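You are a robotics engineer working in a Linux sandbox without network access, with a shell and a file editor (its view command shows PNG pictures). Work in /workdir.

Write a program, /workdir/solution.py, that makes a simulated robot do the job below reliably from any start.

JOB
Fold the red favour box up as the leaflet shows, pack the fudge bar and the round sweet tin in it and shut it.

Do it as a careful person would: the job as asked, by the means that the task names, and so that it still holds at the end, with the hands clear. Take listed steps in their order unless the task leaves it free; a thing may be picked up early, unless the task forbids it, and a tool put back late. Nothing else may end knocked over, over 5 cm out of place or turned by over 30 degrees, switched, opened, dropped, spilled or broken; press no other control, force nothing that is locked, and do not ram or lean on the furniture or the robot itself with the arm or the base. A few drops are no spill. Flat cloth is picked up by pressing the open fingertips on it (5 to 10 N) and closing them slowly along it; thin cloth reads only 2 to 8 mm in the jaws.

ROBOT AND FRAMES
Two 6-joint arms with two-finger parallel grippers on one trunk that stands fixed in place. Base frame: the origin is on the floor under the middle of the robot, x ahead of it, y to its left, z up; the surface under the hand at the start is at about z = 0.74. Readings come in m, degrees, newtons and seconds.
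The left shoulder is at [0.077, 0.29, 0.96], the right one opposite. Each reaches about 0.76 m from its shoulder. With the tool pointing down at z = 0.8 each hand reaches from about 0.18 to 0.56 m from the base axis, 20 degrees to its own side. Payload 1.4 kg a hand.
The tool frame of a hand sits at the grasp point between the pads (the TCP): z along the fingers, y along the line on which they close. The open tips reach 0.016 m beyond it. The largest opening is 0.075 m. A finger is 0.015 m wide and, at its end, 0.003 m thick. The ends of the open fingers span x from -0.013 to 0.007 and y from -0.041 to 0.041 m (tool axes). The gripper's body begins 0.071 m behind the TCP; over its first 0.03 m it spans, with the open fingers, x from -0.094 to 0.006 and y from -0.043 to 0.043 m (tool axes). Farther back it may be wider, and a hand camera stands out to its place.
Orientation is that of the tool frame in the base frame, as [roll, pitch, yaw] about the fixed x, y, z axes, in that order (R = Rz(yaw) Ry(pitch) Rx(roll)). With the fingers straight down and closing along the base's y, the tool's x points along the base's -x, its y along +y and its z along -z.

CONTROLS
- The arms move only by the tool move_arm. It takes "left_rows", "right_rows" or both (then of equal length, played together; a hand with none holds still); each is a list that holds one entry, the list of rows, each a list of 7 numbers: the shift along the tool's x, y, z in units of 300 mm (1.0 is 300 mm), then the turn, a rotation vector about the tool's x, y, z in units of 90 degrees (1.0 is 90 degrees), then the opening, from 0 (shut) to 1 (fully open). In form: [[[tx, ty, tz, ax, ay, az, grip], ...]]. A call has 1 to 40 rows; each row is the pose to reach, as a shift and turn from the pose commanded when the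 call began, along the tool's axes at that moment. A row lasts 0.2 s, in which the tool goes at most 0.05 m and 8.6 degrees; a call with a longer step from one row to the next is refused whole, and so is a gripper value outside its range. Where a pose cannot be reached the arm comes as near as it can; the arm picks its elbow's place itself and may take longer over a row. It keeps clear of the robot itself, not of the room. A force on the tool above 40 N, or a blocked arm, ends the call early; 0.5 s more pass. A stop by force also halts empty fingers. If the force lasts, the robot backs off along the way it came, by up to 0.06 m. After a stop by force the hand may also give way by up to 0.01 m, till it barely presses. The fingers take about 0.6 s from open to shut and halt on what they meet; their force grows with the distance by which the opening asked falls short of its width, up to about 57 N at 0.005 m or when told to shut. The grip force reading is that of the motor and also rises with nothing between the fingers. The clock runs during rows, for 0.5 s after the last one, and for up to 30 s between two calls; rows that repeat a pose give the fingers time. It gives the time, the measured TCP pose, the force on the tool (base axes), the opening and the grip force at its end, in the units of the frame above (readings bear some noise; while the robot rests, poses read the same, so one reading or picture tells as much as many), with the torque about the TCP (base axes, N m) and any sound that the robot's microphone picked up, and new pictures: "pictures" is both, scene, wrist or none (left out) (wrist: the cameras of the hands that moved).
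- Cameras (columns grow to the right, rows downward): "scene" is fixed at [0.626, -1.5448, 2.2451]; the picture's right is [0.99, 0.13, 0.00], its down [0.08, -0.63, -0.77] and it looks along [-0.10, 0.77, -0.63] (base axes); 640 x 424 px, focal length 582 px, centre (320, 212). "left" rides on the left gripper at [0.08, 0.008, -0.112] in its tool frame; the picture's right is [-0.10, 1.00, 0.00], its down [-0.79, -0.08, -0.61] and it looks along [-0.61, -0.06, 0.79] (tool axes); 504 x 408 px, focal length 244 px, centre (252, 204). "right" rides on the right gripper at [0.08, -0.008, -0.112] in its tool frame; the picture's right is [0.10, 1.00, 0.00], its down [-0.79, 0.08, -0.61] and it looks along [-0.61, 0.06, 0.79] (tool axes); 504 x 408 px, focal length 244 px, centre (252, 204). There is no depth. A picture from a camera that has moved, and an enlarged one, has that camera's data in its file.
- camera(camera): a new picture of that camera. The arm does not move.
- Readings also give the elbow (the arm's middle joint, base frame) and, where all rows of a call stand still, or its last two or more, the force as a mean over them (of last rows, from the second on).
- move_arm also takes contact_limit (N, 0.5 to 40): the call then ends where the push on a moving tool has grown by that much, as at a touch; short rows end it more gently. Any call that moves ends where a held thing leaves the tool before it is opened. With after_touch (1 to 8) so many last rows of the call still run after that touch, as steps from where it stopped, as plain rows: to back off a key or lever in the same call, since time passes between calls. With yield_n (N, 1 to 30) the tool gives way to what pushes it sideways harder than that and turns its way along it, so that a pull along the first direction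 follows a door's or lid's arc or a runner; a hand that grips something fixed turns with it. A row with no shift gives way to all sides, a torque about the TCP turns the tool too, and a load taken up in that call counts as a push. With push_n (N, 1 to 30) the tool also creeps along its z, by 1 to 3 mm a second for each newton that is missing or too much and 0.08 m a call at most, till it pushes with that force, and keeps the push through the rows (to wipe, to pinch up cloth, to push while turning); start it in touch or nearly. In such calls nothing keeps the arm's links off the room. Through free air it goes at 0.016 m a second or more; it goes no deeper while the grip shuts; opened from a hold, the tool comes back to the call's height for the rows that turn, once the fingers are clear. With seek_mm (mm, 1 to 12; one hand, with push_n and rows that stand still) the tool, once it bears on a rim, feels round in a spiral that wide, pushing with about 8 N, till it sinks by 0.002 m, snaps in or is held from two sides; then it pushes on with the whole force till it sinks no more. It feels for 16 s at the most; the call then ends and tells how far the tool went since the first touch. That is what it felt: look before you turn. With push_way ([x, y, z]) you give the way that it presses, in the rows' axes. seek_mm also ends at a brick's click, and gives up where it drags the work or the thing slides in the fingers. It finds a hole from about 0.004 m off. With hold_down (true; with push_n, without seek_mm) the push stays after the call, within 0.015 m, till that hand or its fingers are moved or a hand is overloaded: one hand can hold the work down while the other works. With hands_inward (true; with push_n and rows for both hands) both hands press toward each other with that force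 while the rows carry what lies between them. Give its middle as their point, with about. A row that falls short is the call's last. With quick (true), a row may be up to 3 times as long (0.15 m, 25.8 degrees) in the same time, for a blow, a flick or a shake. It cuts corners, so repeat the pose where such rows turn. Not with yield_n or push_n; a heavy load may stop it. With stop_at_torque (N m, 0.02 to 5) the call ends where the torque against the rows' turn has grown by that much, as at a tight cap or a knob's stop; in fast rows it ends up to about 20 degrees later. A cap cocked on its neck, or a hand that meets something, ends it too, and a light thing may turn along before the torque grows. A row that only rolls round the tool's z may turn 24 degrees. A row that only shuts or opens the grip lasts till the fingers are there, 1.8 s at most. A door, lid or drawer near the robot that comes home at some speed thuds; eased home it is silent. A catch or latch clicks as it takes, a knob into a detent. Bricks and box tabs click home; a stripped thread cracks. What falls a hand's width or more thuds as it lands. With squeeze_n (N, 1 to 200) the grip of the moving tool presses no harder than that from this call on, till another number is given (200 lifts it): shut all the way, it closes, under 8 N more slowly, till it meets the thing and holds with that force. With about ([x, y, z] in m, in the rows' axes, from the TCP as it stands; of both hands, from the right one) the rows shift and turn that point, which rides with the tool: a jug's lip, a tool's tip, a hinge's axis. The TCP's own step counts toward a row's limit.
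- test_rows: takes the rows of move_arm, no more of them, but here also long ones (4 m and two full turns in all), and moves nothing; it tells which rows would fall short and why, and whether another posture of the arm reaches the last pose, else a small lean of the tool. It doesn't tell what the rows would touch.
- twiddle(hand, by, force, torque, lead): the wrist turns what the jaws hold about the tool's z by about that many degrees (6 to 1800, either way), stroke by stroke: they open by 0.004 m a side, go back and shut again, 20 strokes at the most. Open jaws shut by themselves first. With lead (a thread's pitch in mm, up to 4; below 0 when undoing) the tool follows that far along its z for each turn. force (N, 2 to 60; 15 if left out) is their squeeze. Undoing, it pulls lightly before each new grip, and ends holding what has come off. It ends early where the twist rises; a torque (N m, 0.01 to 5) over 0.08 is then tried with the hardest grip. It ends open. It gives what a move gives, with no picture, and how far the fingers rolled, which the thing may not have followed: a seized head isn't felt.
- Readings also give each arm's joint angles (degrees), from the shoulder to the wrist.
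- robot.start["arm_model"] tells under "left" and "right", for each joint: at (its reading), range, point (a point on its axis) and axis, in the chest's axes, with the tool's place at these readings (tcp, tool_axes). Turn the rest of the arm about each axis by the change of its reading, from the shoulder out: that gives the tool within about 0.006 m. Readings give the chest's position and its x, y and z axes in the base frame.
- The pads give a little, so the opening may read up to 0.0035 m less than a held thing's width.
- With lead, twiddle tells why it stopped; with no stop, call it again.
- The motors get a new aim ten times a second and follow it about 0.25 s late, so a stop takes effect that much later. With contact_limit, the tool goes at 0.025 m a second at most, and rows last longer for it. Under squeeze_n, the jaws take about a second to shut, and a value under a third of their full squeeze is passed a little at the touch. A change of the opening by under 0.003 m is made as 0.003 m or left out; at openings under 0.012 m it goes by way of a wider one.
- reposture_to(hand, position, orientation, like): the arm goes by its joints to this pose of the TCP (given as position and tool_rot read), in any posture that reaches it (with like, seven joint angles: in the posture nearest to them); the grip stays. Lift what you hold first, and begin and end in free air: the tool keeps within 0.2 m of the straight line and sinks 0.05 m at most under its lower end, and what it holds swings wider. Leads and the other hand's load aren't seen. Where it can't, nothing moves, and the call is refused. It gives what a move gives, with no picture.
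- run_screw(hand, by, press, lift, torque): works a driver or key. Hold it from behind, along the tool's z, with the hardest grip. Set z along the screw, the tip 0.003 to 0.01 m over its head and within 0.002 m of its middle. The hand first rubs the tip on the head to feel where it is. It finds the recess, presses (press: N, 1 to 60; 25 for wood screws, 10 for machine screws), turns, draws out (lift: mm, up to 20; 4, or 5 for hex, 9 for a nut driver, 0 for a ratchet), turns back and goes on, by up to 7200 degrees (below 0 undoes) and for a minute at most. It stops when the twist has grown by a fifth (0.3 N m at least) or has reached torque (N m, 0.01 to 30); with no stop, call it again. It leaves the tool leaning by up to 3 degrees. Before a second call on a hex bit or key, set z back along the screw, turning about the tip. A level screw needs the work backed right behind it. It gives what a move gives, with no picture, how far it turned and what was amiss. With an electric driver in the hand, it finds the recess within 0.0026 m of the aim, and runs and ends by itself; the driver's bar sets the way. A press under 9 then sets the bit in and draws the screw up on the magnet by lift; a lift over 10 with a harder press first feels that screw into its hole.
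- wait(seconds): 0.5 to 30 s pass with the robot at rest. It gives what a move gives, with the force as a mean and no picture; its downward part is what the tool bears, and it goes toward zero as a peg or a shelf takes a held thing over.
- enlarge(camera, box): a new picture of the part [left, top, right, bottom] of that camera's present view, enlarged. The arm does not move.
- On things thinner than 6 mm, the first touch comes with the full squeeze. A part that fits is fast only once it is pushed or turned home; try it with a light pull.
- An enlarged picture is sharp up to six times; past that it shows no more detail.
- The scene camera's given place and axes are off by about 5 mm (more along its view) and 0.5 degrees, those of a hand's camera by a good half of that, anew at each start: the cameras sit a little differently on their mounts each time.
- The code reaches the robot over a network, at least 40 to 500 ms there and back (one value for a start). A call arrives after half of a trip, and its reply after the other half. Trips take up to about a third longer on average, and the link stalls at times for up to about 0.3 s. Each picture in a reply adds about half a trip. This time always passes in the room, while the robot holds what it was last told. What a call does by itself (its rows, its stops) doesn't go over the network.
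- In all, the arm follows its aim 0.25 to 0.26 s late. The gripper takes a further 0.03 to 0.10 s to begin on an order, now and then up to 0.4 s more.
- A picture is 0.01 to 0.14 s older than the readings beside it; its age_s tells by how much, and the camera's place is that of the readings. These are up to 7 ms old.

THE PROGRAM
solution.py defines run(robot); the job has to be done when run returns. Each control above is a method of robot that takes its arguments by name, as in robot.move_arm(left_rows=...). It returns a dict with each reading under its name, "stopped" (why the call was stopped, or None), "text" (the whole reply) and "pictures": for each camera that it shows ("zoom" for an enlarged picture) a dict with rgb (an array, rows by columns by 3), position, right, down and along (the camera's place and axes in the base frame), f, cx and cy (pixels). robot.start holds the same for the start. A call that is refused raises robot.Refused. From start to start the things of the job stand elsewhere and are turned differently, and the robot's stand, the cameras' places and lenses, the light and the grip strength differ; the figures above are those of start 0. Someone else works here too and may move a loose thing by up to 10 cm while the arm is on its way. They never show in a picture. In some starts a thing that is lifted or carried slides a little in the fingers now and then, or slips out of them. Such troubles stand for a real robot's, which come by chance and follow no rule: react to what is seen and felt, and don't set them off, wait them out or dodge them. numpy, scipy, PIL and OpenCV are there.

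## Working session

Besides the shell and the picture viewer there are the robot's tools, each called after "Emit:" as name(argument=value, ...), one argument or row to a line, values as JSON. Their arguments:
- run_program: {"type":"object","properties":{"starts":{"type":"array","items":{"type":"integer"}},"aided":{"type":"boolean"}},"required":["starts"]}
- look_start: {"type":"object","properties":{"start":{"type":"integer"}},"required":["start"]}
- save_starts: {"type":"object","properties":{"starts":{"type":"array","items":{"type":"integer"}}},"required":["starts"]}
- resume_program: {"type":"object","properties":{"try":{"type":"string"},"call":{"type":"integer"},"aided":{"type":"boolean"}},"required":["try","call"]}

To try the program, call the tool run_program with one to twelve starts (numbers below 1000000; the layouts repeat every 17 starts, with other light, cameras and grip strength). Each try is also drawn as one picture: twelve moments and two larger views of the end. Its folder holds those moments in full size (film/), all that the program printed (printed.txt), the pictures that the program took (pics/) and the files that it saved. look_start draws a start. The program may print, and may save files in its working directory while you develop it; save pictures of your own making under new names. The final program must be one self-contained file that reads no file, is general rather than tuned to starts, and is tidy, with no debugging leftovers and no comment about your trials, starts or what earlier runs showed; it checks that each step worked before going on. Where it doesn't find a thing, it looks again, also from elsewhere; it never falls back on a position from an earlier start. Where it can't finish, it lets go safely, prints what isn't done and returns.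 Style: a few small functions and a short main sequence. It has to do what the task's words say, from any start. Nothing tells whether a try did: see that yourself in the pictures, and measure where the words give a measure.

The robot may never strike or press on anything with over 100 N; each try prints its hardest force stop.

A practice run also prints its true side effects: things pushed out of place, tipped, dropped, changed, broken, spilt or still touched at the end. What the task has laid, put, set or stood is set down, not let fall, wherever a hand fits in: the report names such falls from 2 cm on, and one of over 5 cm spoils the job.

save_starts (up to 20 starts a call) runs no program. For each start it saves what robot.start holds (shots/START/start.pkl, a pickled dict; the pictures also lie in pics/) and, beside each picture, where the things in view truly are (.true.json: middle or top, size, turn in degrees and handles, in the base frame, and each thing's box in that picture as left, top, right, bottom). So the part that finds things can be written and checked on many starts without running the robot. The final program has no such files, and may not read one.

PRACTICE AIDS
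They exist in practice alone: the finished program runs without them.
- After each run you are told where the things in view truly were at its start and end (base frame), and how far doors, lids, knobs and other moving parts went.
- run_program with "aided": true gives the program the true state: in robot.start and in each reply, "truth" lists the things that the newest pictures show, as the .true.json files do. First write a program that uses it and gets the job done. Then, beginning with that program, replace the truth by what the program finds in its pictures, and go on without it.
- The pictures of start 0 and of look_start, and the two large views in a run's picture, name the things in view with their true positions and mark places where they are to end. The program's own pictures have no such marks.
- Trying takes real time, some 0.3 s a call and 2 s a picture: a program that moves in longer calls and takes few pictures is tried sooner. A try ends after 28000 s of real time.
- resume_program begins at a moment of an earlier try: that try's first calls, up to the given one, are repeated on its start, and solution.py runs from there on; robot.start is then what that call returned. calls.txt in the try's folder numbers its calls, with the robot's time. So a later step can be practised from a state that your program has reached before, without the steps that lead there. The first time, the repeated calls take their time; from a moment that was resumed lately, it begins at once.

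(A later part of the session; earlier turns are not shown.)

```bash
cd /workdir/dev; cat > harness.py <<'EOF'

# ================= dev harness
import builtins,pickle,base64,zlib,traceback,time,sys,copy
from PIL import Image
np.set_printoptions(precision=1,suppress=True,linewidth=200)
_log=open('log.txt','w');DEV=dict(n=0,T={},k=0);CHEAT=0;FILM=()
def print(*a): builtins.print(*a,file=_log,flush=True)
def LOCAL(rig): return type(rig.robot).__name__=='Sim'
def abbr(n): return ''.join(w[0] for w in n.split())
def I(v): return ' '.join(str(int(round(x))) for x in v)
def caller(skip=('approach','begin','<genexpr>','watch','_look','_plan','_move')):
    f=sys._getframe(2)
    while f.f_code.co_name in skip: f=f.f_back
    return f.f_code.co_name
_call=Rig.call
def _logged(rig,control,**kw):
    r=_call(rig,control,**kw);DEV['n']+=1
    for x in r.get('truth',[]): DEV['T'][x['name'].replace('red favour box ','')]=dict(x,n=DEV['n'])
    for l in r.get('text','').split('\n'):
        if l and not l.startswith(('clock','left_','right_','chest')) and not any(k in l for k in('joints allow','as was asked','its own','taken','stops so far')): print('!NOTE',DEV['n'],l[:150].replace('; the commanded pose is now the measured one',''))
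    if r.get('stopped') and LOCAL(rig): print('!STOP',r['stopped'])
    return r
Rig.call=_logged
def tbox():
    b=DEV['T']['red favour box'];return pose(b['centre'],b['yaw']*Z)
def tang(c): return DEV['T'].get(c,{}).get('now',0)
def tstr(every=False):
    if 'red favour box' not in DEV['T']: return ''
    b=DEV['T']['red favour box'];old=DEV.setdefault('old',{});o=f"[{b['centre'][0]*1000:.0f} {b['centre'][1]*1000:.0f} {b['yaw']:.0f}"+(f" z{b['centre'][2]*1000-741.4:.0f} t{b.get('tilt')}]" if b.get('tilt') else ']')
    if not every and o==old.get('box'): o=''
    else: old['box']=o
    for c in CREASES:
        if abs(tang(c)-(0 if every else old.get(c,0)))>1.9: o+=f" {abbr(c)}:{tang(c):.0f}";old[c]=tang(c)
    return o
def estr(rig): return '('+I(rig.tracker.state[[0,1,5]]*(1000,1000,1))+') '+' '.join(f"{abbr(c)}:{rig.angle(c):.0f}" for c in CREASES if c not in rig.known)
def show(arm,tag='',pt=TIP*Z):
    rig=arm.rig;B=inv(rig.box);t=''
    if LOCAL(rig): t=' '.join(f"{a}/{abbr(b) if b!='table' else 'T'}={f:.0f}" for (a,b),f in rig.robot.touch.items() if f>.5 and (a[0]==arm.hand[0].upper()));rig.robot.touch.clear()
    print('.',DEV['n'],tag,arm.hand[0],I(apply(B@arm.tool,pt)*1000),'e',I((apply(B@arm.tool,pt)-apply(B@arm.goal,pt))*1000),'F',I(B[:3,:3]@rig.readings[arm.hand+'_ft_force']),f"w{arm.width*1000:.1f}",tstr(),t)
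def save(im,name=None):
    DEV['k']+=1;Image.fromarray(im).save(f"{name or 'z'}{DEV['k']}.png")
EYE=(.45,-.35,.35)
def zoom(rig,at=(0,.03,.06),half=.2):
    if LOCAL(rig): save(rig.robot.view(apply(rig.box,np.add(at,EYE)),apply(rig.box,at),150*norm(EYE)/half))
_m=Arm.move
def _move(arm,*steps,**k):
    try: _m(arm,*steps,**k)
    finally:
        show(arm,caller(),steps[-1].point)
        if caller() in FILM: zoom(arm.rig)
Arm.move=_move
_p=Arm.plan
def _plan(arm,*steps):
    S=_p(arm,*steps);c=[arm.strain(s)[1][:,0] for s in S]
    if np.max(c)>15: print('?' if np.max(c)<100 else '!','plan',caller(),arm.hand[0],*[f'{i}:'+''.join(f'{n}{v:.0f}' for n,v in zip('jch',r) if v>15) for i,r in enumerate(c) if r.max()>15])
    return S
Arm.plan=_plan
def digest(rgb): return zlib.crc32(np.ascontiguousarray(rgb[::7,::7]).tobytes())
_V=View.__init__
def _view(v,camera,picture,arms):
    _V(v,camera,picture,arms);DEV.setdefault('views',[]).append((camera,{k:digest(x) if k=='rgb' else x for k,x in picture.items()},arms))
View.__init__=_view
def freeze(rig):
    return dict(dev=DEV,arms=[{k:v for k,v in a.__dict__.items() if k!='rig'} for a in rig.arms],tracker=rig.tracker.__dict__,room=rig.room.__dict__,
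            rig={k:v for k,v in rig.__dict__.items() if k not in('robot','readings','left','right','arms','tracker','room')},readings={k:v for k,v in rig.readings.items() if k not in('pictures','truth','arm_model')})
_l=Rig.look;_f=Tracker.fit
def _fit(t,*a):
    r=_f(t,*a);DEV['fit']=r[2].sum(1),r[3].sum(1);return r
Tracker.fit=_fit
def _look(rig,*a,**k):
    st=freeze(rig);st.pop('room');st=copy.deepcopy(st);t=rig.tracker;err=views=None
    try: views=_l(rig,*a,**k)
    except Failed as e: err=e
    st.update(views=DEV.pop('views'),T=DEV['T'],after=t.state,caller=caller());pickle.dump(st,open(f"look{DEV['n']:04d}.pkl",'wb'))
    q=' '.join(f'{b}/{a}' for a,b in zip(*DEV['fit']))
    if 'red favour box' not in DEV['T']: print('!' if err else '+',DEV['n'],'look',caller(),q,estr(rig))
    else:
        true=np.r_[tbox()[:2,3],turn_of(tbox())[2]];d=t.state[[0,1,5]]-true
        if caller()=='find_blank': DEV['off']=d*(1,1,0)
        d=(d-DEV['off'])*(1000,1000,1);bad=[c for c in CREASES if abs(rig.angle(c)-tang(c))>5 and DEV['T'].get(c,{}).get('n',0)>DEV['n']-3 and rig.known.get(c)!=90]
        wrong=err or bad or (abs(d)>(4,4,2)).any()
        print('!' if wrong else '+',DEV['n'],'look',caller(),q,'LOST'*bool(err),'d',I(d),*[f"{abbr(c)}:{rig.angle(c):.0f}/{tang(c):.0f}" for c in CREASES if c in bad or c in st['rig']['bent']])
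        if CHEAT and wrong:
            t.__dict__.update(st['tracker']);t.state[[0,1,5]]=true+DEV['off'];rig.bent=set();err=None
            for c in CREASES:
                if c not in rig.known: t.state[slot(c)]=tang(c)
    if err: raise err
    return views
Rig.look=_look
def mark(rig,name):
    pickle.dump(freeze(rig),open(f'mark_{name}.pkl','wb'));print('MARK',name,DEV['n'],f"t={rig.readings['clock']:.0f}",tstr(True) or estr(rig))
    if LOCAL(rig): pickle.dump(rig.robot,open(f'sim_{name}.pkl','wb'))
def restore(robot,st):
    rig=Rig.__new__(Rig);rig.__dict__.update(st['rig']);rig.robot=robot;rig.readings=st['readings'];DEV.update(st['dev']);DEV['k']=0
    rig.tracker=Tracker.__new__(Tracker);rig.tracker.__dict__.update(st['tracker']);rig.room=Room();rig.room.__dict__.update(st.get('room',{}))
    rig.left,rig.right=rig.arms=Arm.__new__(Arm),Arm.__new__(Arm)
    for a,d in zip(rig.arms,st['arms']): a.__dict__.update(d);a.rig=rig
    return rig
def run(robot):
    if RESUME:
        marks=pickle.loads(zlib.decompress(base64.b64decode(RESUME)))
        rig=restore(robot,min(marks,key=lambda m:sum(norm(np.subtract(m['readings'][k],robot.start[k])) for k in('left_position','right_position'))))
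    else:
        rig=Rig(robot)
        for x in robot.start.get('truth',[]): DEV['T'][x['name'].replace('red favour box ','')]=x
    try: stages(rig)
    except Exception: print('!',(lambda t:t.strip().split(chr(10))[-1] if "Failed:" in t else t[-700:])(traceback.format_exc(-3)));show(rig.left);show(rig.right);zoom(rig)
_follow=Arm.follow
def _checked(arm,rows,**o):
    q=np.array([r[0] for r in rows]);m=np.minimum(q-LOWEST,HIGHEST-q).min(0)
    if m.min()<0: print('!LIMIT',arm.hand,m)
    return _follow(arm,rows,**o)
Arm.follow=_checked
EOF
cat > exp.py <<'EOF'
def stages(rig):
    for name in TODO: globals()['st_'+name](rig);mark(rig,name)
def st_cal(rig): find_blank(rig)
def st_sur(rig):
    B=rig.box[:3,3]
    for a,p,t in((rig.right,(.3,B[1]-.4,1.02),(.45,B[1]-.4,TABLE)),(rig.left,(.36,B[1]+.1,1.04),(.5,B[1]+.15,TABLE))): watch(a,p,np.array(t))
    rig.look();stand_by(rig.right)
def st_front(rig): fold_front_wall(rig)
B=(.38,.21,-90);C=(.42,.19,-90);D=(.42,.17,-52)
def st_toB(rig): carry(rig.left,on_table(*B))
def st_back(rig): fold_back_wall(rig)
def st_ears(rig): fold_ears(rig.left,148,64);fold_ears(rig.right,148,64)
def st_rr(rig): raise_flap(rig.right)
def st_bars(rig): prop_walls(rig)
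def st_sr(rig): lock_side(rig.right)
EOF
cat > go.py <<'EOF'
"""go.py real|local START[,START] stage,stage [from=mark[@rundir]] [set=code] [k=v sim options]"""
import sys,os,glob,zlib,base64,pickle,re,time
os.environ['OPENBLAS_NUM_THREADS']='1'
sys.path.insert(0,'/workdir/dev')
mode,starts,todo=sys.argv[1],sys.argv[2].split(','),sys.argv[3].split(',');opt=dict(a.split('=',1) for a in sys.argv[4:]);start=int(starts[0])
frm=opt.pop('from',None);cols=int(opt.pop('cols',4));exp=opt.pop('exp','exp.py');show=opt.pop('v','.+?!M');wd=opt.pop('wd',f'/tmp/loc{start}');res=''
if frm:
    M=[]
    for s in starts:
        if mode=='local': f=f'{wd}/mark_{frm}.pkl'
        else: f=sorted(glob.glob(f"/workdir/runs/{frm.split('@')[1] if '@' in frm else ''}*_start{s}/mark_{frm.split('@')[0]}.pkl"))[-1]
        M.append(pickle.load(open(f,'rb')))
        if mode=='real': print('resume try',f.split('/')[-2],'call',M[-1]['dev']['n'])
    res=base64.b64encode(zlib.compress(pickle.dumps(M))).decode()
src=''.join(open(f).read() for f in sorted(glob.glob('/workdir/dev/src/*.py')))+open('/workdir/dev/harness.py').read()+open('/workdir/dev/'+exp).read()+f'\nTODO={todo!r}\nRESUME={res!r}\n'+opt.pop('set','')+'\n'
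if mode=='real': open('/workdir/solution.py','w').write(src);sys.exit()
import sim,util
os.makedirs(wd,exist_ok=True);os.chdir(wd)
for f in glob.glob('*.png')+glob.glob('look*'): os.remove(f)
open('prog.py','w').write(src);t0=time.time()
robot=pickle.load(open(f'sim_{frm}.pkl','rb')) if frm else sim.Sim(start,**{k:eval(v) for k,v in opt.items()})
G={};exec(compile(src,wd+'/prog.py','exec'),G);G['run'](robot)
print(''.join(l for l in open('log.txt') if l[0] in show or l[0] not in '.+?!M'),f'real {time.time()-t0:.0f}s')
f=sorted(glob.glob('z*.png'),key=lambda s:int(re.findall(r'\d+',s)[0]))
if f: util.montage(f,cols,'/workdir/pics/z.png')
EOF
python3 - <<'EOF'
from ed import *
sub('e','''        self.room = Room()
''','''        self.room, self.scene_focal = Room(), robot.start["pictures"]["scene"]["f"]
''')
sub('e','''            whole = self.robot.start["pictures"][camera]
''','')
sub('e','''* whole["f"] / z
            window = (corners + (whole["cx"], whole["cy"])).clip(0, whole["rgb"].shape[1::-1])''','''* self.scene_focal / z
            window = (corners + SCENE_SIZE / 2).clip(0, SCENE_SIZE)''')
sub('e','SIGHT = ','SCENE_SIZE = np.array([640, 424])\nSIGHT = ')
sub('sim.py',"d.eq_active[m.equality(h).id]=1","s.heard=getattr(s,'heard','')+'click, click'*(1-int(d.eq_active[m.equality(h).id]));d.eq_active[m.equality(h).id]=1")
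sub('sim.py',"r=dict(stopped=stopped,text=text,clock=s.d.time)","r=dict(stopped=stopped,text=text,clock=s.d.time,heard=s.__dict__.pop('heard',None))")
import util
print({(util.start(s)['pictures']['scene']['rgb'].shape,util.start(s)['pictures']['scene']['cx']) for s in range(17)})
EOF
python3 go.py local 15 cal,sur,front,toB,back set="FILM=('slip_under','pin','fold_back_wall')"
```

```text
{((424, 640, 3), 320.0)}
+ 5 look find_blank 230/236 153/161 0/0  d 0 0 0
+ 11 look find_blank 164/165 164/169 109/118  d 0 0 0
+ 15 look find_blank 194/195 162/166 158/165  d 0 0 0
? plan find_blank r 0:h36
+ 19 look find_blank 231/234 162/166 103/108  d 0 0 0
+ 24 look find_blank 129/130 173/178 136/140  d 0 0 0
+ 28 look find_blank 143/144 157/163 156/162  d 0 0 0
+ 32 look find_blank 149/150 164/167 164/169  d 0 0 0
MARK cal 33 t=33 [346 249 -38]
+ 38 look st_sur 194/198 171/178 123/129  d 0 0 0
MARK sur 39 t=40 [346 249 -38]
+ 43 look ratchet_front 133/134 75/78 107/108  d 0 0 0
. 44 ratchet_front l 60 -69 8 e 0 0 0 F 0 0 0 w75.0  
. 46 ratchet_front l 57 -72 0 e -3 -3 -2 F -1 0 19 w75.0  Lf+/f=19
. 47 ratchet_front l 57 -71 -1 e -3 -2 -2 F -2 -3 27 w65.8  Lf+/f=33 Lf-/fw=15
. 48 ratchet_front l 58 -65 0 e -2 -3 -1 F -1 -5 16 w61.6 [346 250 -38] fw:49 Lf+/f=31 Lf-/fw=22 Lf+/fw=18
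. 49 ratchet_front l 60 -69 51 e 0 0 0 F 0 0 0 w75.0 [346 251 -37] fw:17 Lf+/fw=18 Lf-/fw=12 Lf+/f=22
+ 52 look ratchet_front 133/134 75/78 101/104  d 0 0 0 fw:17/17
+ 56 look ratchet_front 132/134 75/78 102/105  d 0 0 0
. 57 ratchet_front l 61 -69 7 e 1 0 0 F 0 0 0 w75.0  
. 59 ratchet_front l 57 -69 0 e -3 0 -2 F 0 0 18 w75.0  Lf+/f=18
. 60 ratchet_front l 57 -70 0 e -3 -1 -1 F -2 -4 29 w64.7 [345 250 -37] Lf+/f=30 Lf-/fw=16
. 61 ratchet_front l 58 -65 1 e -2 -3 -1 F -1 -5 17 w57.0  fw:68 Lf+/f=29 Lf-/fw=22 Lf+/fw=11
. 62 ratchet_front l 60 -69 51 e 0 0 0 F 0 0 0 w75.0 [347 253 -36] fw:30 Lf+/fw=9 Lf-/fw=20 Lf+/f=19
+ 65 look ratchet_front 132/133 74/76 93/95  d 0 0 0 fw:30/30
. 67 scoop_front l 61 -98 14 e 1 0 0 F 0 0 0 w75.0  
. 68 scoop_front l 62 -58 40 e 2 16 13 F -4 -6 22 w2.4 [363 271 -36] fw:69 Lf-/fw=69 Lf+/fw=69
. 69 bend_front l 63 -30 26 e 1 3 0 F 0 3 15 w2.3 [365 272 -37] fw:142 rfe:-3 lfe:-3 Lf+/fw=72 Lf-/fw=79
. 71 bend_front l 63 -71 42 e 1 1 1 F 1 1 0 w2.3 [364 271 -36] fw:81 Lf+/fw=64 Lf-/fw=75
+ 74 look fold_front_wall 150/152 58/58 180/183  d 0 -1 0 fw:82/81
MARK front 74 t=77 [364 271 -36] fw:81 rfe:-3 lfe:-3
. 75 carry l 28 -125 44 e 2 3 1 F 0 0 1 w2.4 [386 212 -90 z1 t1] fw:79 Lf+/fw=74 Lf-/fw=73
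. 76 bend_front l 58 -76 42 e -1 -3 -1 F 0 1 1 w2.4 [384 213 -90] Lf+/fw=58 Lf-/fw=57
+ 79 look carry 148/149 56/57 136/152  d 0 0 0
MARK toB 79 t=80 [383 213 -90] fw:80 rfe:-3 lfe:-3
. 80 bend_front l 59 -71 42 e -2 -3 -1 F 0 -1 9 w2.3  fw:83 Lf+/fw=67 Lf-/fw=67
? plan fold_back_wall r 1:c94 2:c27 3:j20c27 4:j26
+ 84 look fold_back_wall 103/105 55/56 54/54  d 0 1 0
. 85 slip_under l 52 -76 86 e -1 -1 -1 F 0 0 0 w2.4 [384 215 -90 z34 t9] fw:69 Lf+/fw=67 Lf-/fw=67
. 86 slip_under r 86 219 43 e 0 4 5 F 2 -1 4 w-1.8  Rf-/rlw=2 Rrails/f=7
. 87 slip_under l 62 -68 42 e 0 0 -2 F 1 1 3 w2.4 [386 212 -90] fw:82 llw:2 Lf+/fw=68 Lf-/fw=66
. 88 let_go l 47 -75 94 e 0 0 0 F 0 0 0 w40.0 [389 213 -89] fw:74 Lf+/fw=58 Lf-/fw=57
? plan pin l 1:c20 2:c20
. 90 pin l -85 -30 1 e -3 0 -1 F -7 -2 30 w-2.1 [389 212 -89] Lf+/f=27 Lf-/f=4
. 92 fold_back_wall r 175 155 121 e 0 0 1 F 0 0 0 w-1.8  Rrails/f=3
. 93 fold_back_wall l -84 -30 1 e 0 0 0 F 0 0 0 w-1.8  Lf+/f=25 Lf-/f=3
+ 96 look fold_back_wall 124/127 58/83 124/127  d -1 1 0 bw:-0/-0
! Failed: the back wall is not folded far enough
. 96  l -86 -35 2 e 0 0 0 F 0 0 0 w-1.8  
. 96  r 176 146 121 e 0 0 1 F 0 0 0 w-1.8  
 real 45s
```

```bash
cd /workdir/dev; grep -h -A1 "tilted" ../runs/0[234]*_start15/log.txt | cut -c1-130 | head -12;  grep -h "rolled\|closed\|pinched" ../runs/026_start15/log.txt | cut -c1-130; ls /tmp/map_*; cat > mapshow.py <<'EOF'
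import numpy as np,sys
XS=(.3,.34,.38,.42,.46);YS=(0,.08,.16,.22,.28);WS=(-105,-90,-75,-60,-45)
N=sys.argv[1:];M=[np.load(f'/tmp/map_{f}.npy') for f in N]
ch=lambda v:'.123456789#X'[np.searchsorted([15,25,35,45,55,65,80,100,200,400,9000],v)]
for f,m in zip(N,M):
    print(f.ljust(7),' | '.join(' '.join(''.join(ch(v) for v in m[:,j,k]) for j in range(5)) for k in range(5)))
EOF
echo "blocks: yaw -105,-90,-75,-60,-45; groups y 0,.08,.16,.22,.28; chars x .30...46"; python3 mapshow.py $(ls /tmp/map_*.npy | sed 's/.*map_//; s/.npy//')
```

```text
117 tilted l tip -78 -68 43 err -14 8 0 F 1 -2 5 w2.3/50 [411 257 26 -96 10] low:3 lwt:6 
119 under r tip 192 0 13 err 0 0 -1 F 1 -1 2 w0.0/38 [410 256 26 -97 10] 
--
120 tilted l tip -71 -74 39 err -8 4 -3 F 1 -1 1 w2.2/50 [381 251 25 -88 13] low:12 
124 raised r tip 92 0 92 err 1 0 -3 F 4 -3 1 w0.0/38 [376 236 1 -89 0] rfe:108 rbe:102 row:97 rwt:6 riw:5 low:1 
--
179 tilted r tip 113 -2 26 err 3 -1 -2 F -1 2 1 w8.4/51 [374 227 21 -88 11] 
183 raised l tip -94 0 92 err -3 0 -3 F -3 -1 2 w0.0/39 [378 230 1 -89 0] lfe:103 lbe:103 low:92 lwt:13 liw:9 
--
179 tilted r tip 160 16 14 err 7 -3 -5 F -2 1 1 w32.1/50 [392 280 1 -102 0] row:7 rwt:51 lfe:81 
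183 raised l tip -89 -1 94 err 2 -1 -1 F 1 -1 1 w0.0/39 [390 282 2 -102 1] rwt:56 riw:48 
--
23 rolled l tip 56 -63 0 err -4 3 -6 F 0 -2 10 w58.2/0 [347 250 1 -38 0] fw:18 
29 rolled l tip 56 -64 0 err -4 0 -4 F 0 -2 14 w57.8/9 [347 250 -0 -38 0] fw:67 
31 pinched l tip 63 -99 66 err -1 -3 1 F 2 1 -1 w74.7/0 [347 250 1 -38 0] fw:30 
33 closed l tip 61 -68 35 err 1 6 8 F -1 -5 17 w4.4/16 [356 262 -0 -35 0] fw:65 
46 rolled l tip -95 204 -1 err -1 -7 -4 F -1 -1 17 w51.2/12 [348 239 1 -54 0] llw:49 
48 pinched l tip -128 215 65 err -1 0 -1 F 2 2 -1 w75.0/0 [348 241 1 -54 0] llw:19 
/tmp/map_back.npy
blocks: yaw -105,-90,-75,-60,-45; groups y 0,.08,.16,.22,.28; chars x .30...46
back    66666 66666 .6476 22355 12558 | #6677 X6667 96877 84778 8778X | #6766 X6666 X7667 X778X #8XXX | X#777 X#778 X#88X XXXXX XXXXX | XX#89 XX#7X XX#XX XXXXX XXXXX
```

```bash
cd /workdir/dev; pkill -f map.py; python3 - <<'EOF'
from ed import *
fn('g','''
def fold_back_wall(rig):
    """The left fingers slip under the lid of the tipped box and, with the floor pinned down again, push it up and over."""
    def lid(angle, give=8):
        return {"back wall": angle, "lid": give, "left lid wing": 2 * give}

    hold(rig.right)
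    steps = [Step(tips_at(apply(rig.box, mm(x, 215, 38))), panels=rig.panels(angles))
             for x, angles in ((-175, None), (-86, lid(14, 12)))]
    steps += [pushing(rig, "lid", (-86, 215), lid(angle), 2.3) for angle in (25, 45, 65, 85, 100, 112, 122)]
    steps += [pushing(rig, "lid", (x, 215), lid(angle, 0), off=off)
              for x, angle, off in ((-86, 95, 3), (-86, 65, 10), (-175, 60, 15))]
    steps = approach(rig.left, *steps)
    slip_under(rig.left, steps[:2], backward=22)
    let_go(rig.right)
    pin(rig.right, (82, -30), lid(90), lid(122))
    rig.expect({"back wall": 60})
    rig.left.move(*steps[2:], pace=0.015)
    rig.right.move(Step(rig.right.tool))
    rig.look()
    require(rig, "back wall", 48)
''')
sub('g',"scoop(28, 0, 0), scoop(28, 0, 0)","scoop(33, 0, 0), scoop(33, 0, 0), scoop(33, 0, 0)")
sub('exp.py',"def st_toB(rig): carry(rig.left,on_table(*B))","A=(.36,.2,-55)\ndef st_toA(rig): carry(rig.left,on_table(*A))\ndef st_toB(rig): hold(rig.right,88);carry(rig.right,on_table(*B))")
sub('harness.py',"""abbr(b) if b!='table' else 'T'""","""abbr(b) if b in PANELS else b""")
EOF
python3 go.py local 15 toA,back,toB,ears,rr,bars,sr from=front set="FILM=('slip_under','pin','fold_back_wall','prop_walls')" | grep -v "^+\|bend_front\|let_go" | sed 's/ [LR]f[+-]\/fw=[0-9]*//g'
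```

```text
. 75 carry l 73 -141 43 e 1 4 1 F 0 1 1 w2.4 [366 205 -55 z1 t1] fw:79
MARK toA 79 t=79 [365 204 -55] fw:80 rfe:-3 lfe:-3
. 89 hold r 55 -74 31 e 0 1 1 F 1 -1 2 w2.5 [368 207 -55]
? plan fold_back_wall l 1:c41 2:c17 3:c19 4:c19
. 95 slip_under r 62 -85 54 e 1 -1 -2 F 2 -7 -2 w2.2 [376 198 -59 z27 t2] fw:61 bw:-2 Rf-/rfe=2
. 96 slip_under l -86 216 38 e 0 1 0 F 0 0 0 w-1.8 [386 191 -64 z22 t7] lwt:2 
. 97 slip_under r 57 -71 29 e 2 1 -4 F -1 1 7 w2.4 [371 206 -56] fw:81 bw:0 lbe:4 liw:2 llw:3 Rf-/rfe=10
? plan pin r 1:c26 2:c26
. 100 pin r 83 -33 2 e 1 -3 1 F 3 -3 31 w-1.9  Rf+/f=26 Rf-/f=6
. 102 fold_back_wall l -175 155 121 e 0 0 0 F 0 0 0 w-1.8  fw:72 
. 103 fold_back_wall r 82 -33 2 e 0 0 0 F 0 0 1 w-1.8  Rf+/f=25 Rf-/f=6
! Failed: the back wall is not folded far enough
. 106  l -178 152 121 e 0 0 0 F 0 0 0 w-1.8  
. 106  r 80 -34 3 e 0 0 0 F 0 0 0 w-1.8  
 real 11s
```

View /workdir/pics/z.png

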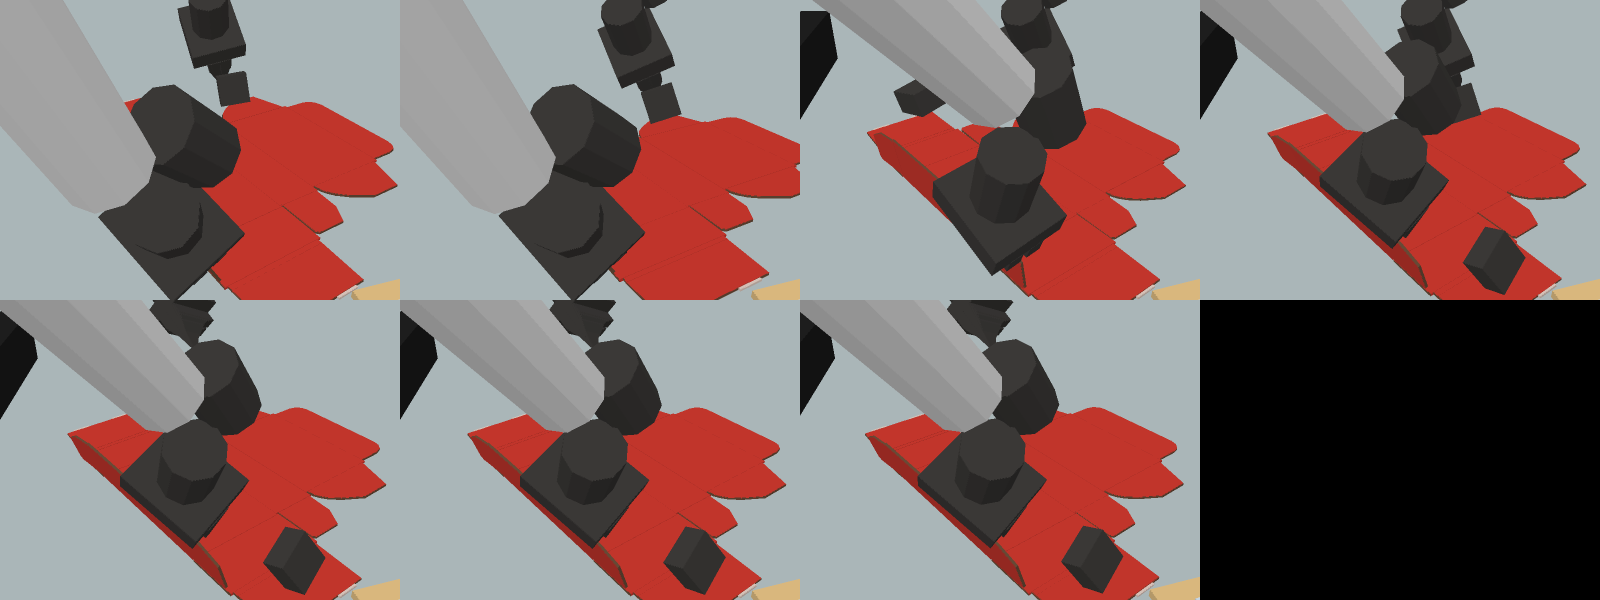

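```bash
cd /workdir/dev; python3 - <<'EOF'
from ed import *
fn('f','''
def slip_under(arm, steps):
    """Make these steps while the other hand tips this side of the box off the table."""
    holder, level = arm.other, arm.other.goal
    pivot = arm.rig.box @ pose(holder.side * 0.108 * X)
    holder.move(Step(pose(0.002 * Z) @ pivot @ spin(Y, holder.side * 15) @ inv(pivot) @ level))
    arm.move(*steps, pace=0.012)
    holder.move(Step(level), Step(level, 0, -12 * Z))
''')
sub('g',", backward=22","")
sub('f','''        leans = bearing(*(-grip.pose[:, :3, 2] @ grip.panels["front wall"][:3, :2] * (arm.side, -1)).T)
        grip = grip._replace(pose=grip.pose[abs(leans - 30) < 7])
''','''        cameras = bearing(*(grip.pose[:, :3, 0] @ grip.panels["front wall"][:3, :2] * (arm.side, 1)).T)
        grip = grip._replace(pose=grip.pose[abs(cameras - 62) < 7])
''')
sub('harness.py','EYE=(.45,-.35,.35)','EYE=(.15,.55,.3)')
EOF
python3 go.py local 15 back,toB,ears,rr,bars,sr from=toA set="FILM=('slip_under','pin','fold_back_wall','prop_walls')" | grep -v "^+\|bend_front\|let_go" | sed 's/ [LR]f[+-]\/fw=[0-9]*//g'
```

```text
. 89 hold r 55 -74 32 e 0 1 1 F 1 -1 2 w2.5 [367 206 -55]
? plan fold_back_wall l 1:c41 2:c17 3:c19 4:c19
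. 95 slip_under r 64 -70 48 e -2 1 1 F -1 1 1 w2.3 [370 203 -55 z25 t9] rbe:3 row:4 rwt:4
. 96 slip_under l -86 215 38 e 0 0 0 F 0 0 0 w-1.8 [374 201 -56 z18 t7] fw:78 bw:3 rwt:2 rlw:3 Lf-/llw=2
. 97 slip_under r 54 -71 31 e -2 0 -2 F -1 1 8 w2.4 [368 207 -56] fw:81 bw:0 row:0 lbe:3
? plan pin r 1:c24 2:c24
. 100 pin r 84 -33 2 e 2 -3 0 F 2 -3 31 w-1.9  Rf+/f=26 Rf-/f=6
. 102 fold_back_wall l -175 155 121 e 0 0 1 F 0 0 0 w-1.8  
. 103 fold_back_wall r 84 -33 2 e 0 0 0 F 0 0 0 w-1.8  Rf+/f=25 Rf-/f=6
! 106 look fold_back_wall 173/188 100/106 6/9  d 0 1 0 fw:78/72 bw:-1/-0
! Failed: the back wall is not folded far enough
. 106  l -176 150 120 e 0 0 0 F 0 0 0 w-1.8  
. 106  r 85 -34 2 e 0 0 0 F 0 0 0 w-1.8  
 real 9s
```

```bash
cd /workdir/dev; python3 - <<'EOF'
from ed import *
sub('f','''    pivot = arm.rig.box @ pose(holder.side * 0.108 * X)
    holder.move(Step(pose(0.002 * Z) @ pivot @ spin(Y, holder.side * 15) @ inv(pivot) @ level))''','''    edge, tilt = (0.245, 9) if arm.rig.angle(f"{holder.hand} outer wall") < 20 else (0.108, 13)
    pivot = arm.rig.box @ pose(holder.side * edge * X)
    holder.move(Step(pose(0.002 * Z) @ pivot @ spin(Y, holder.side * tilt) @ inv(pivot) @ level))''')
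sub('g','''mm(x, 215, 38))), panels=rig.panels(angles))
             for x, angles in ((-175, None), (-86, lid(14, 12)))]''','''mm(x, 210, z))), panels=rig.panels(angles))
             for x, z, angles in ((-175, 18, None), (-130, 18, lid(14, 8)), (-115, 36, lid(16, 10)), (-86, 42, lid(18, 10)))]''')
sub('g',"slip_under(rig.left, steps[:2])","slip_under(rig.left, steps[:4])")
sub('g',"rig.left.move(*steps[2:], pace=0.015)","rig.left.move(*steps[4:], pace=0.015)")
EOF
python3 go.py local 15 back,toB,ears,rr,bars,sr from=toA set="FILM=('slip_under','pin','fold_back_wall','prop_walls')" | grep -v "^+\|bend_front\|let_go" | sed 's/ [LR]f[+-]\/fw=[0-9]*//g'
```

```text
. 89 hold r 55 -74 32 e 0 1 1 F 1 -1 2 w2.5 [367 206 -55]
? plan fold_back_wall l 3:c53 5:c19 6:c19
. 95 slip_under r 64 -71 63 e 0 0 0 F 0 0 0 w2.5 [369 203 -55 z33 t9] fw:76 rlw:2
. 96 slip_under l -87 211 40 e -1 1 -2 F -1 0 -2 w-1.8 [378 196 -57 z36 t4] fw:85 bw:8 l:4 llw:10 Lf-/llw=5 Lf-mid/llw=4
. 97 slip_under r 58 -75 29 e 2 -3 -4 F 2 -5 3 w2.3 [367 201 -57 z10 t8] fw:90 bw:10 l:6
? plan pin r 1:c24 2:c24
. 100 pin r 82 -28 2 e 0 2 0 F 1 0 27 w-1.9 [373 196 -56] fw:70 bw:21 l:8 row:3 rwt:4 riw:3 llw:11 Rf+/f=23 Rrails/rfe=2 Rf-/f=5
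. 102 fold_back_wall l -175 155 121 e 0 0 0 F 0 0 0 w-1.8 [371 195 -55] bw:51 l:2 llw:37 Lf-/llw=6 Lf+/llw=6
. 103 fold_back_wall r 82 -29 2 e 0 0 0 F 1 -2 4 w-1.8  Rf+/f=24 Rf-/f=5
! 106 look fold_back_wall 136/173 89/114 10/18  d 0 0 0 fw:81/70 bw:51/51 llw:0/37
MARK back 106 t=124 [371 195 -55] fw:70 bw:51 rfe:-2 rwt:3 riw:3 llw:37
! 110 look hold 157/186 93/117 11/18  d 0 1 0 llw:0/37
! 114 look hold 122/140 108/132 88/120  d -1 0 0 llw:0/36
. 115 hold r 55 -77 31 e 0 1 1 F 1 -1 3 w2.5 [371 195 -56] Rf+/f=4
. 117 carry r -1 -66 35 e -1 4 2 F -1 -1 1 w2.4 [384 214 -90 z1 t1] bw:49
! 121 look carry 126/157 152/175 28/44  d 0 0 0 llw:0/36
MARK toB 121 t=139 [384 213 -90] fw:87 bw:49 rfe:-2 rwt:3 riw:2 llw:36
? plan sweep l 0:c23
! 126 look sweep 122/154 29/46 20/43  d 0 0 0 llw:0/36
. 127 sweep l -128 55 57 e 0 0 0 F 0 0 0 w-1.8 [384 212 -90] lbe:71 Lf-/lbe=3 Lf+/lbe=2
! 130 look sweep 110/135 34/53 16/34  d 0 0 0 lbe:71/71 llw:0/35
! 135 look sweep 125/151 78/89 24/41  d 0 0 0 llw:0/35
. 136 sweep l -128 -25 32 e 0 0 0 F 0 0 0 w-1.8 [386 210 -91] row:1 lfe:78 Lf-/lfe=2 Lf+/lfe=2
! 139 look sweep 126/151 49/51 26/43  d 0 0 0 lfe:79/78 llw:0/35
! 144 look hold 146/173 58/60 184/222  d 0 0 0 llw:0/35
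! 148 look hold 149/175 106/121 174/219  d 0 0 0 llw:0/34
. 149 hold l -55 -74 31 e 0 1 1 F -1 -2 7 w2.5 [391 210 -90]
! 154 look sweep 106/133 41/64 60/76  d 0 1 0 llw:0/34
. 155 sweep r 128 57 57 e 0 1 0 F 0 0 0 w-1.8 [393 210 -90] l:-1 rbe:77 Rf-top/fudge=15 Rf+/rbe=3 Rf-/rbe=1
! 158 look sweep 94/120 49/53 61/71  d 0 1 0 rbe:77/77 llw:0/34
! 163 look sweep 183/208 54/60 111/141  d 0 0 0 llw:0/34
. 164 sweep r 128 -24 32 e 0 1 0 F 0 0 0 w-1.8 [394 213 -89] rfe:75 Rf-/rfe=2 Rf+/rfe=2
! 167 look sweep 138/164 61/66 72/98  d 0 0 0 rfe:78/75 llw:0/34
MARK ears 167 t=206 [394 213 -89] fw:82 bw:48 rfe:75 rbe:76 lfe:76 lbe:69 llw:34
! 172 look raise_flap 182/216 69/80 124/139  d 0 0 0 llw:0/34
. 173 slip_under l -62 -76 62 e -2 -1 -1 F 0 0 0 w2.4 [388 214 -90 z28 t12] fw:68 low:4
. 174 slip_under r 193 0 13 e 1 0 -1 F 1 0 0 w-1.8 [388 216 -89 z24 t12] row:4 rwt:7 riw:6 Rf+mid/riw=2
. 175 slip_under l -54 -77 30 e -1 -2 -1 F 0 2 10 w2.3 [389 212 -89] fw:77 row:10 rwt:15 riw:12 low:2
. 176 raise_flap r 186 0 58 e 0 0 0 F 0 0 0 w-1.8  row:38 rwt:4 riw:4 Rf+mid/riw=1 Rf+/riw=2 Rf-/riw=2
! 179 look raise_flap 178/208 56/65 120/157  d 0 0 0 row:38/38 rwt:4/4 riw:3/4 llw:0/33
MARK rr 179 t=221 [389 212 -89] fw:77 bw:47 rfe:76 rbe:77 row:38 rwt:4 riw:4 lfe:76 lbe:69 llw:33
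! 184 look hold 199/227 165/195 118/147  d 0 0 0 llw:0/33
! 188 look hold 211/250 169/204 107/134  d 0 0 0 llw:0/33
. 189 hold r 55 -74 31 e 0 1 1 F 0 0 1 w2.4 [390 213 -89] rlw:0
! 194 look prop_walls 149/172 48/54 39/50  d 0 0 0 llw:0/33
. 196 prop_walls l -117 5 59 e -2 6 -1 F 0 2 29 w74.9  bw:84 l:-3 llw:23 Lf-mid/lbe=18 Lf-top/llw=3 Lf-mid/llw=1 Lf+/lfe=14 Lf+mid/lfe=3
! 200 look prop_walls 124/141 18/23 79/95  d 1 1 0 fw:90/90 bw:83/84 llw:0/23
! Failed: the back wall is not folded far enough
. 200  l -76 4 65 e -2 6 -1 F -2 1 29 w74.9  Lf+/lfe=15 Lf+mid/lfe=1 Lf-mid/llw=1 Lf-top/llw=1 Lf-mid/lbe=14
. 200  r 80 -66 82 e 0 0 0 F 0 0 0 w40.0  
 real 52s
```

```bash
cd /workdir/dev; python3 - <<'EOF'
from ed import *
sub('harness.py','''    try: _m(arm,*steps,**k)
    finally:
        show(arm,caller(),steps[-1].point)
        if caller() in FILM: zoom(arm.rig)''','''    for part in [[s] for s in steps] if caller() in SPLIT else [steps]:
        try: _m(arm,*part,**k)
        finally:
            show(arm,caller()[-9:]+(' <'+I(-10*part[0].pose[:3,2]@arm.rig.box[:3,:3])+'|'+I(10*part[0].pose[:3,0]@arm.rig.box[:3,:3])+'>' if caller() in SPLIT else ''),part[-1].point)
            if caller() in FILM: zoom(arm.rig)''')
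sub('harness.py','FILM=()','FILM=SPLIT=()')
sub('harness.py',"if f>.5 and (a[0]==arm.hand[0].upper())","if f>.5 and a[0]==arm.hand[0].upper() and not(b=='front wall' and f>45)")
sub('go.py',"if l[0] in show or l[0] not in '.+?!M'","if (l[0] in show or l[0] not in '.+?!M') and not re.match(r'\\. \\d+ (end_front|let_go)',l)")
sub('go.py',"opt.pop('v','.+?!M')","opt.pop('v','.?!M')")
EOF
python3 go.py local 15 back from=toA set="FILM=SPLIT=('fold_back_wall',);EYE=(-.1,.6,.25)" cols=6 | tail -14
```

```text
. 101 back_wall <-4 0 9|6 -7 3> l -88 193 71 e -2 -3 -1 F -2 0 -1 w-1.8 [382 196 -61] bw:34 llw:36 Lf-/llw=5
. 102 back_wall <-4 -2 9|7 -7 1> l -89 161 109 e -3 -3 -2 F -2 1 -2 w-1.8  bw:49 llw:47 Lf-/llw=3
. 103 back_wall <-7 3 7|7 0 7> l -91 117 131 e -5 -3 -7 F -3 1 -3 w-1.8  bw:62 Lf-/llw=3 Lf+/llw=4
. 104 back_wall <-7 3 7|6 -3 7> l -92 69 140 e -6 0 -8 F -4 2 -3 w-1.8 [382 196 -61 z2 t1] bw:82 llw:51 Lf+/llw=5
. 105 back_wall <-7 3 7|4 -6 7> l -94 32 133 e -8 1 -10 F -4 3 -2 w-1.8  bw:98 Lf+/llw=6 Lf-/llw=2
. 106 back_wall <-7 3 7|2 -8 6> l -95 3 123 e -9 1 -11 F -5 3 -1 w-1.9 [376 196 -58 z1 t1] bw:106 llw:64 Lf+/llw=3 Lf-/llw=6
. 107 back_wall <-5 5 7|-1 -8 6> l -92 -20 115 e -6 1 -5 F -4 4 2 w-1.9 [371 195 -56] bw:108 llw:80 Lf-/llw=7
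. 108 back_wall <-7 3 7|-1 -9 4> l -91 57 144 e -5 -1 -4 F -2 1 -2 w-1.9  bw:77 Lf-/llw=6
. 109 back_wall <-8 2 5|-1 -10 3> l -88 139 128 e -2 -1 -2 F -3 0 0 w-1.8  bw:48 l:2 Lf-/llw=5
. 110 back_wall <-9 0 5|2 -9 4> l -175 155 121 e 0 0 0 F 0 0 0 w-1.8 [372 195 -56] bw:51 llw:38 Lf-/llw=3
. 111 back_wall <5 -3 8|8 3 -5> r 82 -29 2 e 0 0 0 F 1 -2 4 w-1.8  Rf+/f=24 Rf-/f=5
! 114 look fold_back_wall 135/173 89/114 9/18  d 0 0 0 fw:80/70 bw:51/50 llw:0/38
MARK back 114 t=129 [372 195 -56] fw:70 bw:50 rfe:-2 rwt:3 riw:3 llw:38
 real 12s
```

```bash
cd /workdir/dev; python3 - <<'EOF'
from ed import *
fn('g','''
def fold_back_wall(rig):
    """The left fingers slip under the far end of the tipped box and, with its floor pinned down, carry it up and over."""
    def prop(angle, give=10, out=0, off=0):
        panels = rig.panels({"back wall": angle, "lid": give})
        tuck, edge = panels["tuck flap"], mm(6, 0, -16) if angle + give < 90 else mm(-20, 0, 0)
        poses = pose(apply(tuck, mm(-92 - out, 290, -4 - off))) @ attitudes @ pose(-edge)
        return Step(poses, 0, give / 7 * tuck[:3, 2], edge, panels, touching=True)

    hold(rig.right)
    slanted = rig.box @ hand_at((0, 0, 0), X - Z, Z)
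    attitudes = ATTITUDES[(ATTITUDES * slanted)[:, :3, :3].sum((1, 2)) > 1 + 2 * cos(22)]
    low = [Step(tips_at(apply(rig.box, mm(x, 290, 12)), attitudes), panels=rig.panels({"back wall": 15})) for x in (-115, -72)]
    steps = [prop(angle) for angle in (10, 25, 45, 60, 75, 90, 105, 120)] + [prop(95, 5), prop(65, 0, 0, 10), prop(60, 0, 45, 20)]
    steps = approach(rig.left, *low, *steps)
    slip_under(rig.left, steps[:2])
    let_go(rig.right)
    pin(rig.right, (82, -30), *({"back wall": angle, "lid": 10} for angle in (90, 120)))
    rig.expect({"back wall": 60, "lid": 0})
    rig.left.move(*steps[2:])
    rig.right.move(Step(rig.right.tool))
    rig.look()
    require(rig, "back wall", 48)
''')
sub('c','''.max(2).clip(0)**4
''','''.max(2).clip(0)**4
        costs[1, play > 0] += 200 * (gaps[0].min(1) < -0.002)
''')
EOF
python3 go.py local 15 back from=toA set="SPLIT=('fold_back_wall',);FILM=SPLIT+('slip_under',);EYE=(.1,.6,.25)" cols=6 | tail -22; cat > t.py <<'EOF'
from dry import *
B=(.38,.23,-90);C=(.42,.19,-90)
for f,p in[(earsL,B),(earsR,B),(raiseR,B),(lockR,B),(ears2,B),(raiseL,B),(lockL,B),(wingL,C),(wingR,C),(tuck,C),(shut,(.42,.17,-52))]: detail(f,p)
EOF
python3 t.py
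```

```text
. 95 lip_under r 64 -71 63 e 0 0 0 F 0 0 0 w2.4 [369 203 -55 z33 t9] fw:76 rlw:2 
. 96 lip_under l -75 291 10 e -3 1 -2 F -1 0 -1 w-1.8 [373 199 -57 z28 t8] fw:74 bw:4 l:3 Lf-/tf=3
. 97 lip_under r 58 -75 32 e 2 -4 -1 F -1 1 12 w2.3 [369 200 -58] fw:82 lbe:2 
? plan pin r 1:c24 2:c24
. 100 pin r 83 -35 2 e 1 -5 1 F 0 -1 33 w-1.9  fw:72 l:1 Rf+/f=17 Rrails/rfe=17 Rf-/f=1
. 101 back_wall <-6 1 8|8 -1 6> l -91 282 64 e 1 1 2 F 0 0 0 w-1.8  
. 102 back_wall <-6 1 8|8 -1 6> l -91 256 117 e 1 -1 2 F 0 0 0 w-1.8  
. 103 back_wall <-6 1 8|8 -1 6> l -91 205 175 e 1 -2 1 F 0 0 0 w-1.8  
. 104 back_wall <-6 1 8|8 -1 6> l -91 155 205 e 1 -2 1 F 0 0 0 w-1.8  
. 105 back_wall <-6 1 8|8 -1 6> l -91 99 222 e 1 -2 1 F 0 0 0 w-1.8  
. 106 back_wall <-7 1 7|7 0 7> l -93 41 221 e -1 -2 -1 F 0 0 0 w-1.8  
. 107 back_wall <-7 1 7|7 0 7> l -93 -15 207 e -1 -2 -1 F 0 0 0 w-1.8  
. 108 back_wall <-7 3 7|7 0 7> l -93 -66 180 e -1 -1 -1 F 0 0 0 w-1.8  
. 109 back_wall <-6 1 8|8 -1 6> l -92 35 221 e 0 -2 0 F 0 0 0 w-1.8  
. 110 back_wall <-6 -2 8|8 -1 6> l -92 173 197 e 0 0 0 F 0 0 0 w-1.8  
. 111 back_wall <-6 -2 8|8 -1 6> l -137 199 181 e 0 0 0 F 0 0 0 w-1.8  
. 112 back_wall <5 -2 8|8 3 -5> r 83 -35 2 e 0 0 0 F 0 0 1 w-1.8  Rf+/f=19 Rf-/f=2 Rrails/rfe=17
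! 115 look fold_back_wall 172/184 81/83 4/6  d 0 1 0 fw:80/71 bw:-0/-0 l:0/0
! Failed: the back wall is not folded far enough
. 115  l -141 198 152 e 0 0 0 F 0 0 0 w-1.8  
. 115  r 78 -31 2 e 0 0 0 F 0 0 0 w-1.8  
 real 8s
earsL (0.38, 0.23, -90) 4swee:c29 7swee:c20
earsR (0.38, 0.23, -90) 6swee:c13
raiseR (0.38, 0.23, -90)
lockR (0.38, 0.23, -90) 20roll:c12
ears2 (0.38, 0.23, -90)
raiseL (0.38, 0.23, -90)
lockL (0.38, 0.23, -90) 11roll:c18
wingL (0.42, 0.19, -90) 4twis:j59 10twis:c11 11twis:c238
wingR (0.42, 0.19, -90)
tuck (0.42, 0.19, -90)
shut (0.42, 0.17, -52) 18shut:h22 19shut:h26 20shut:h34
```

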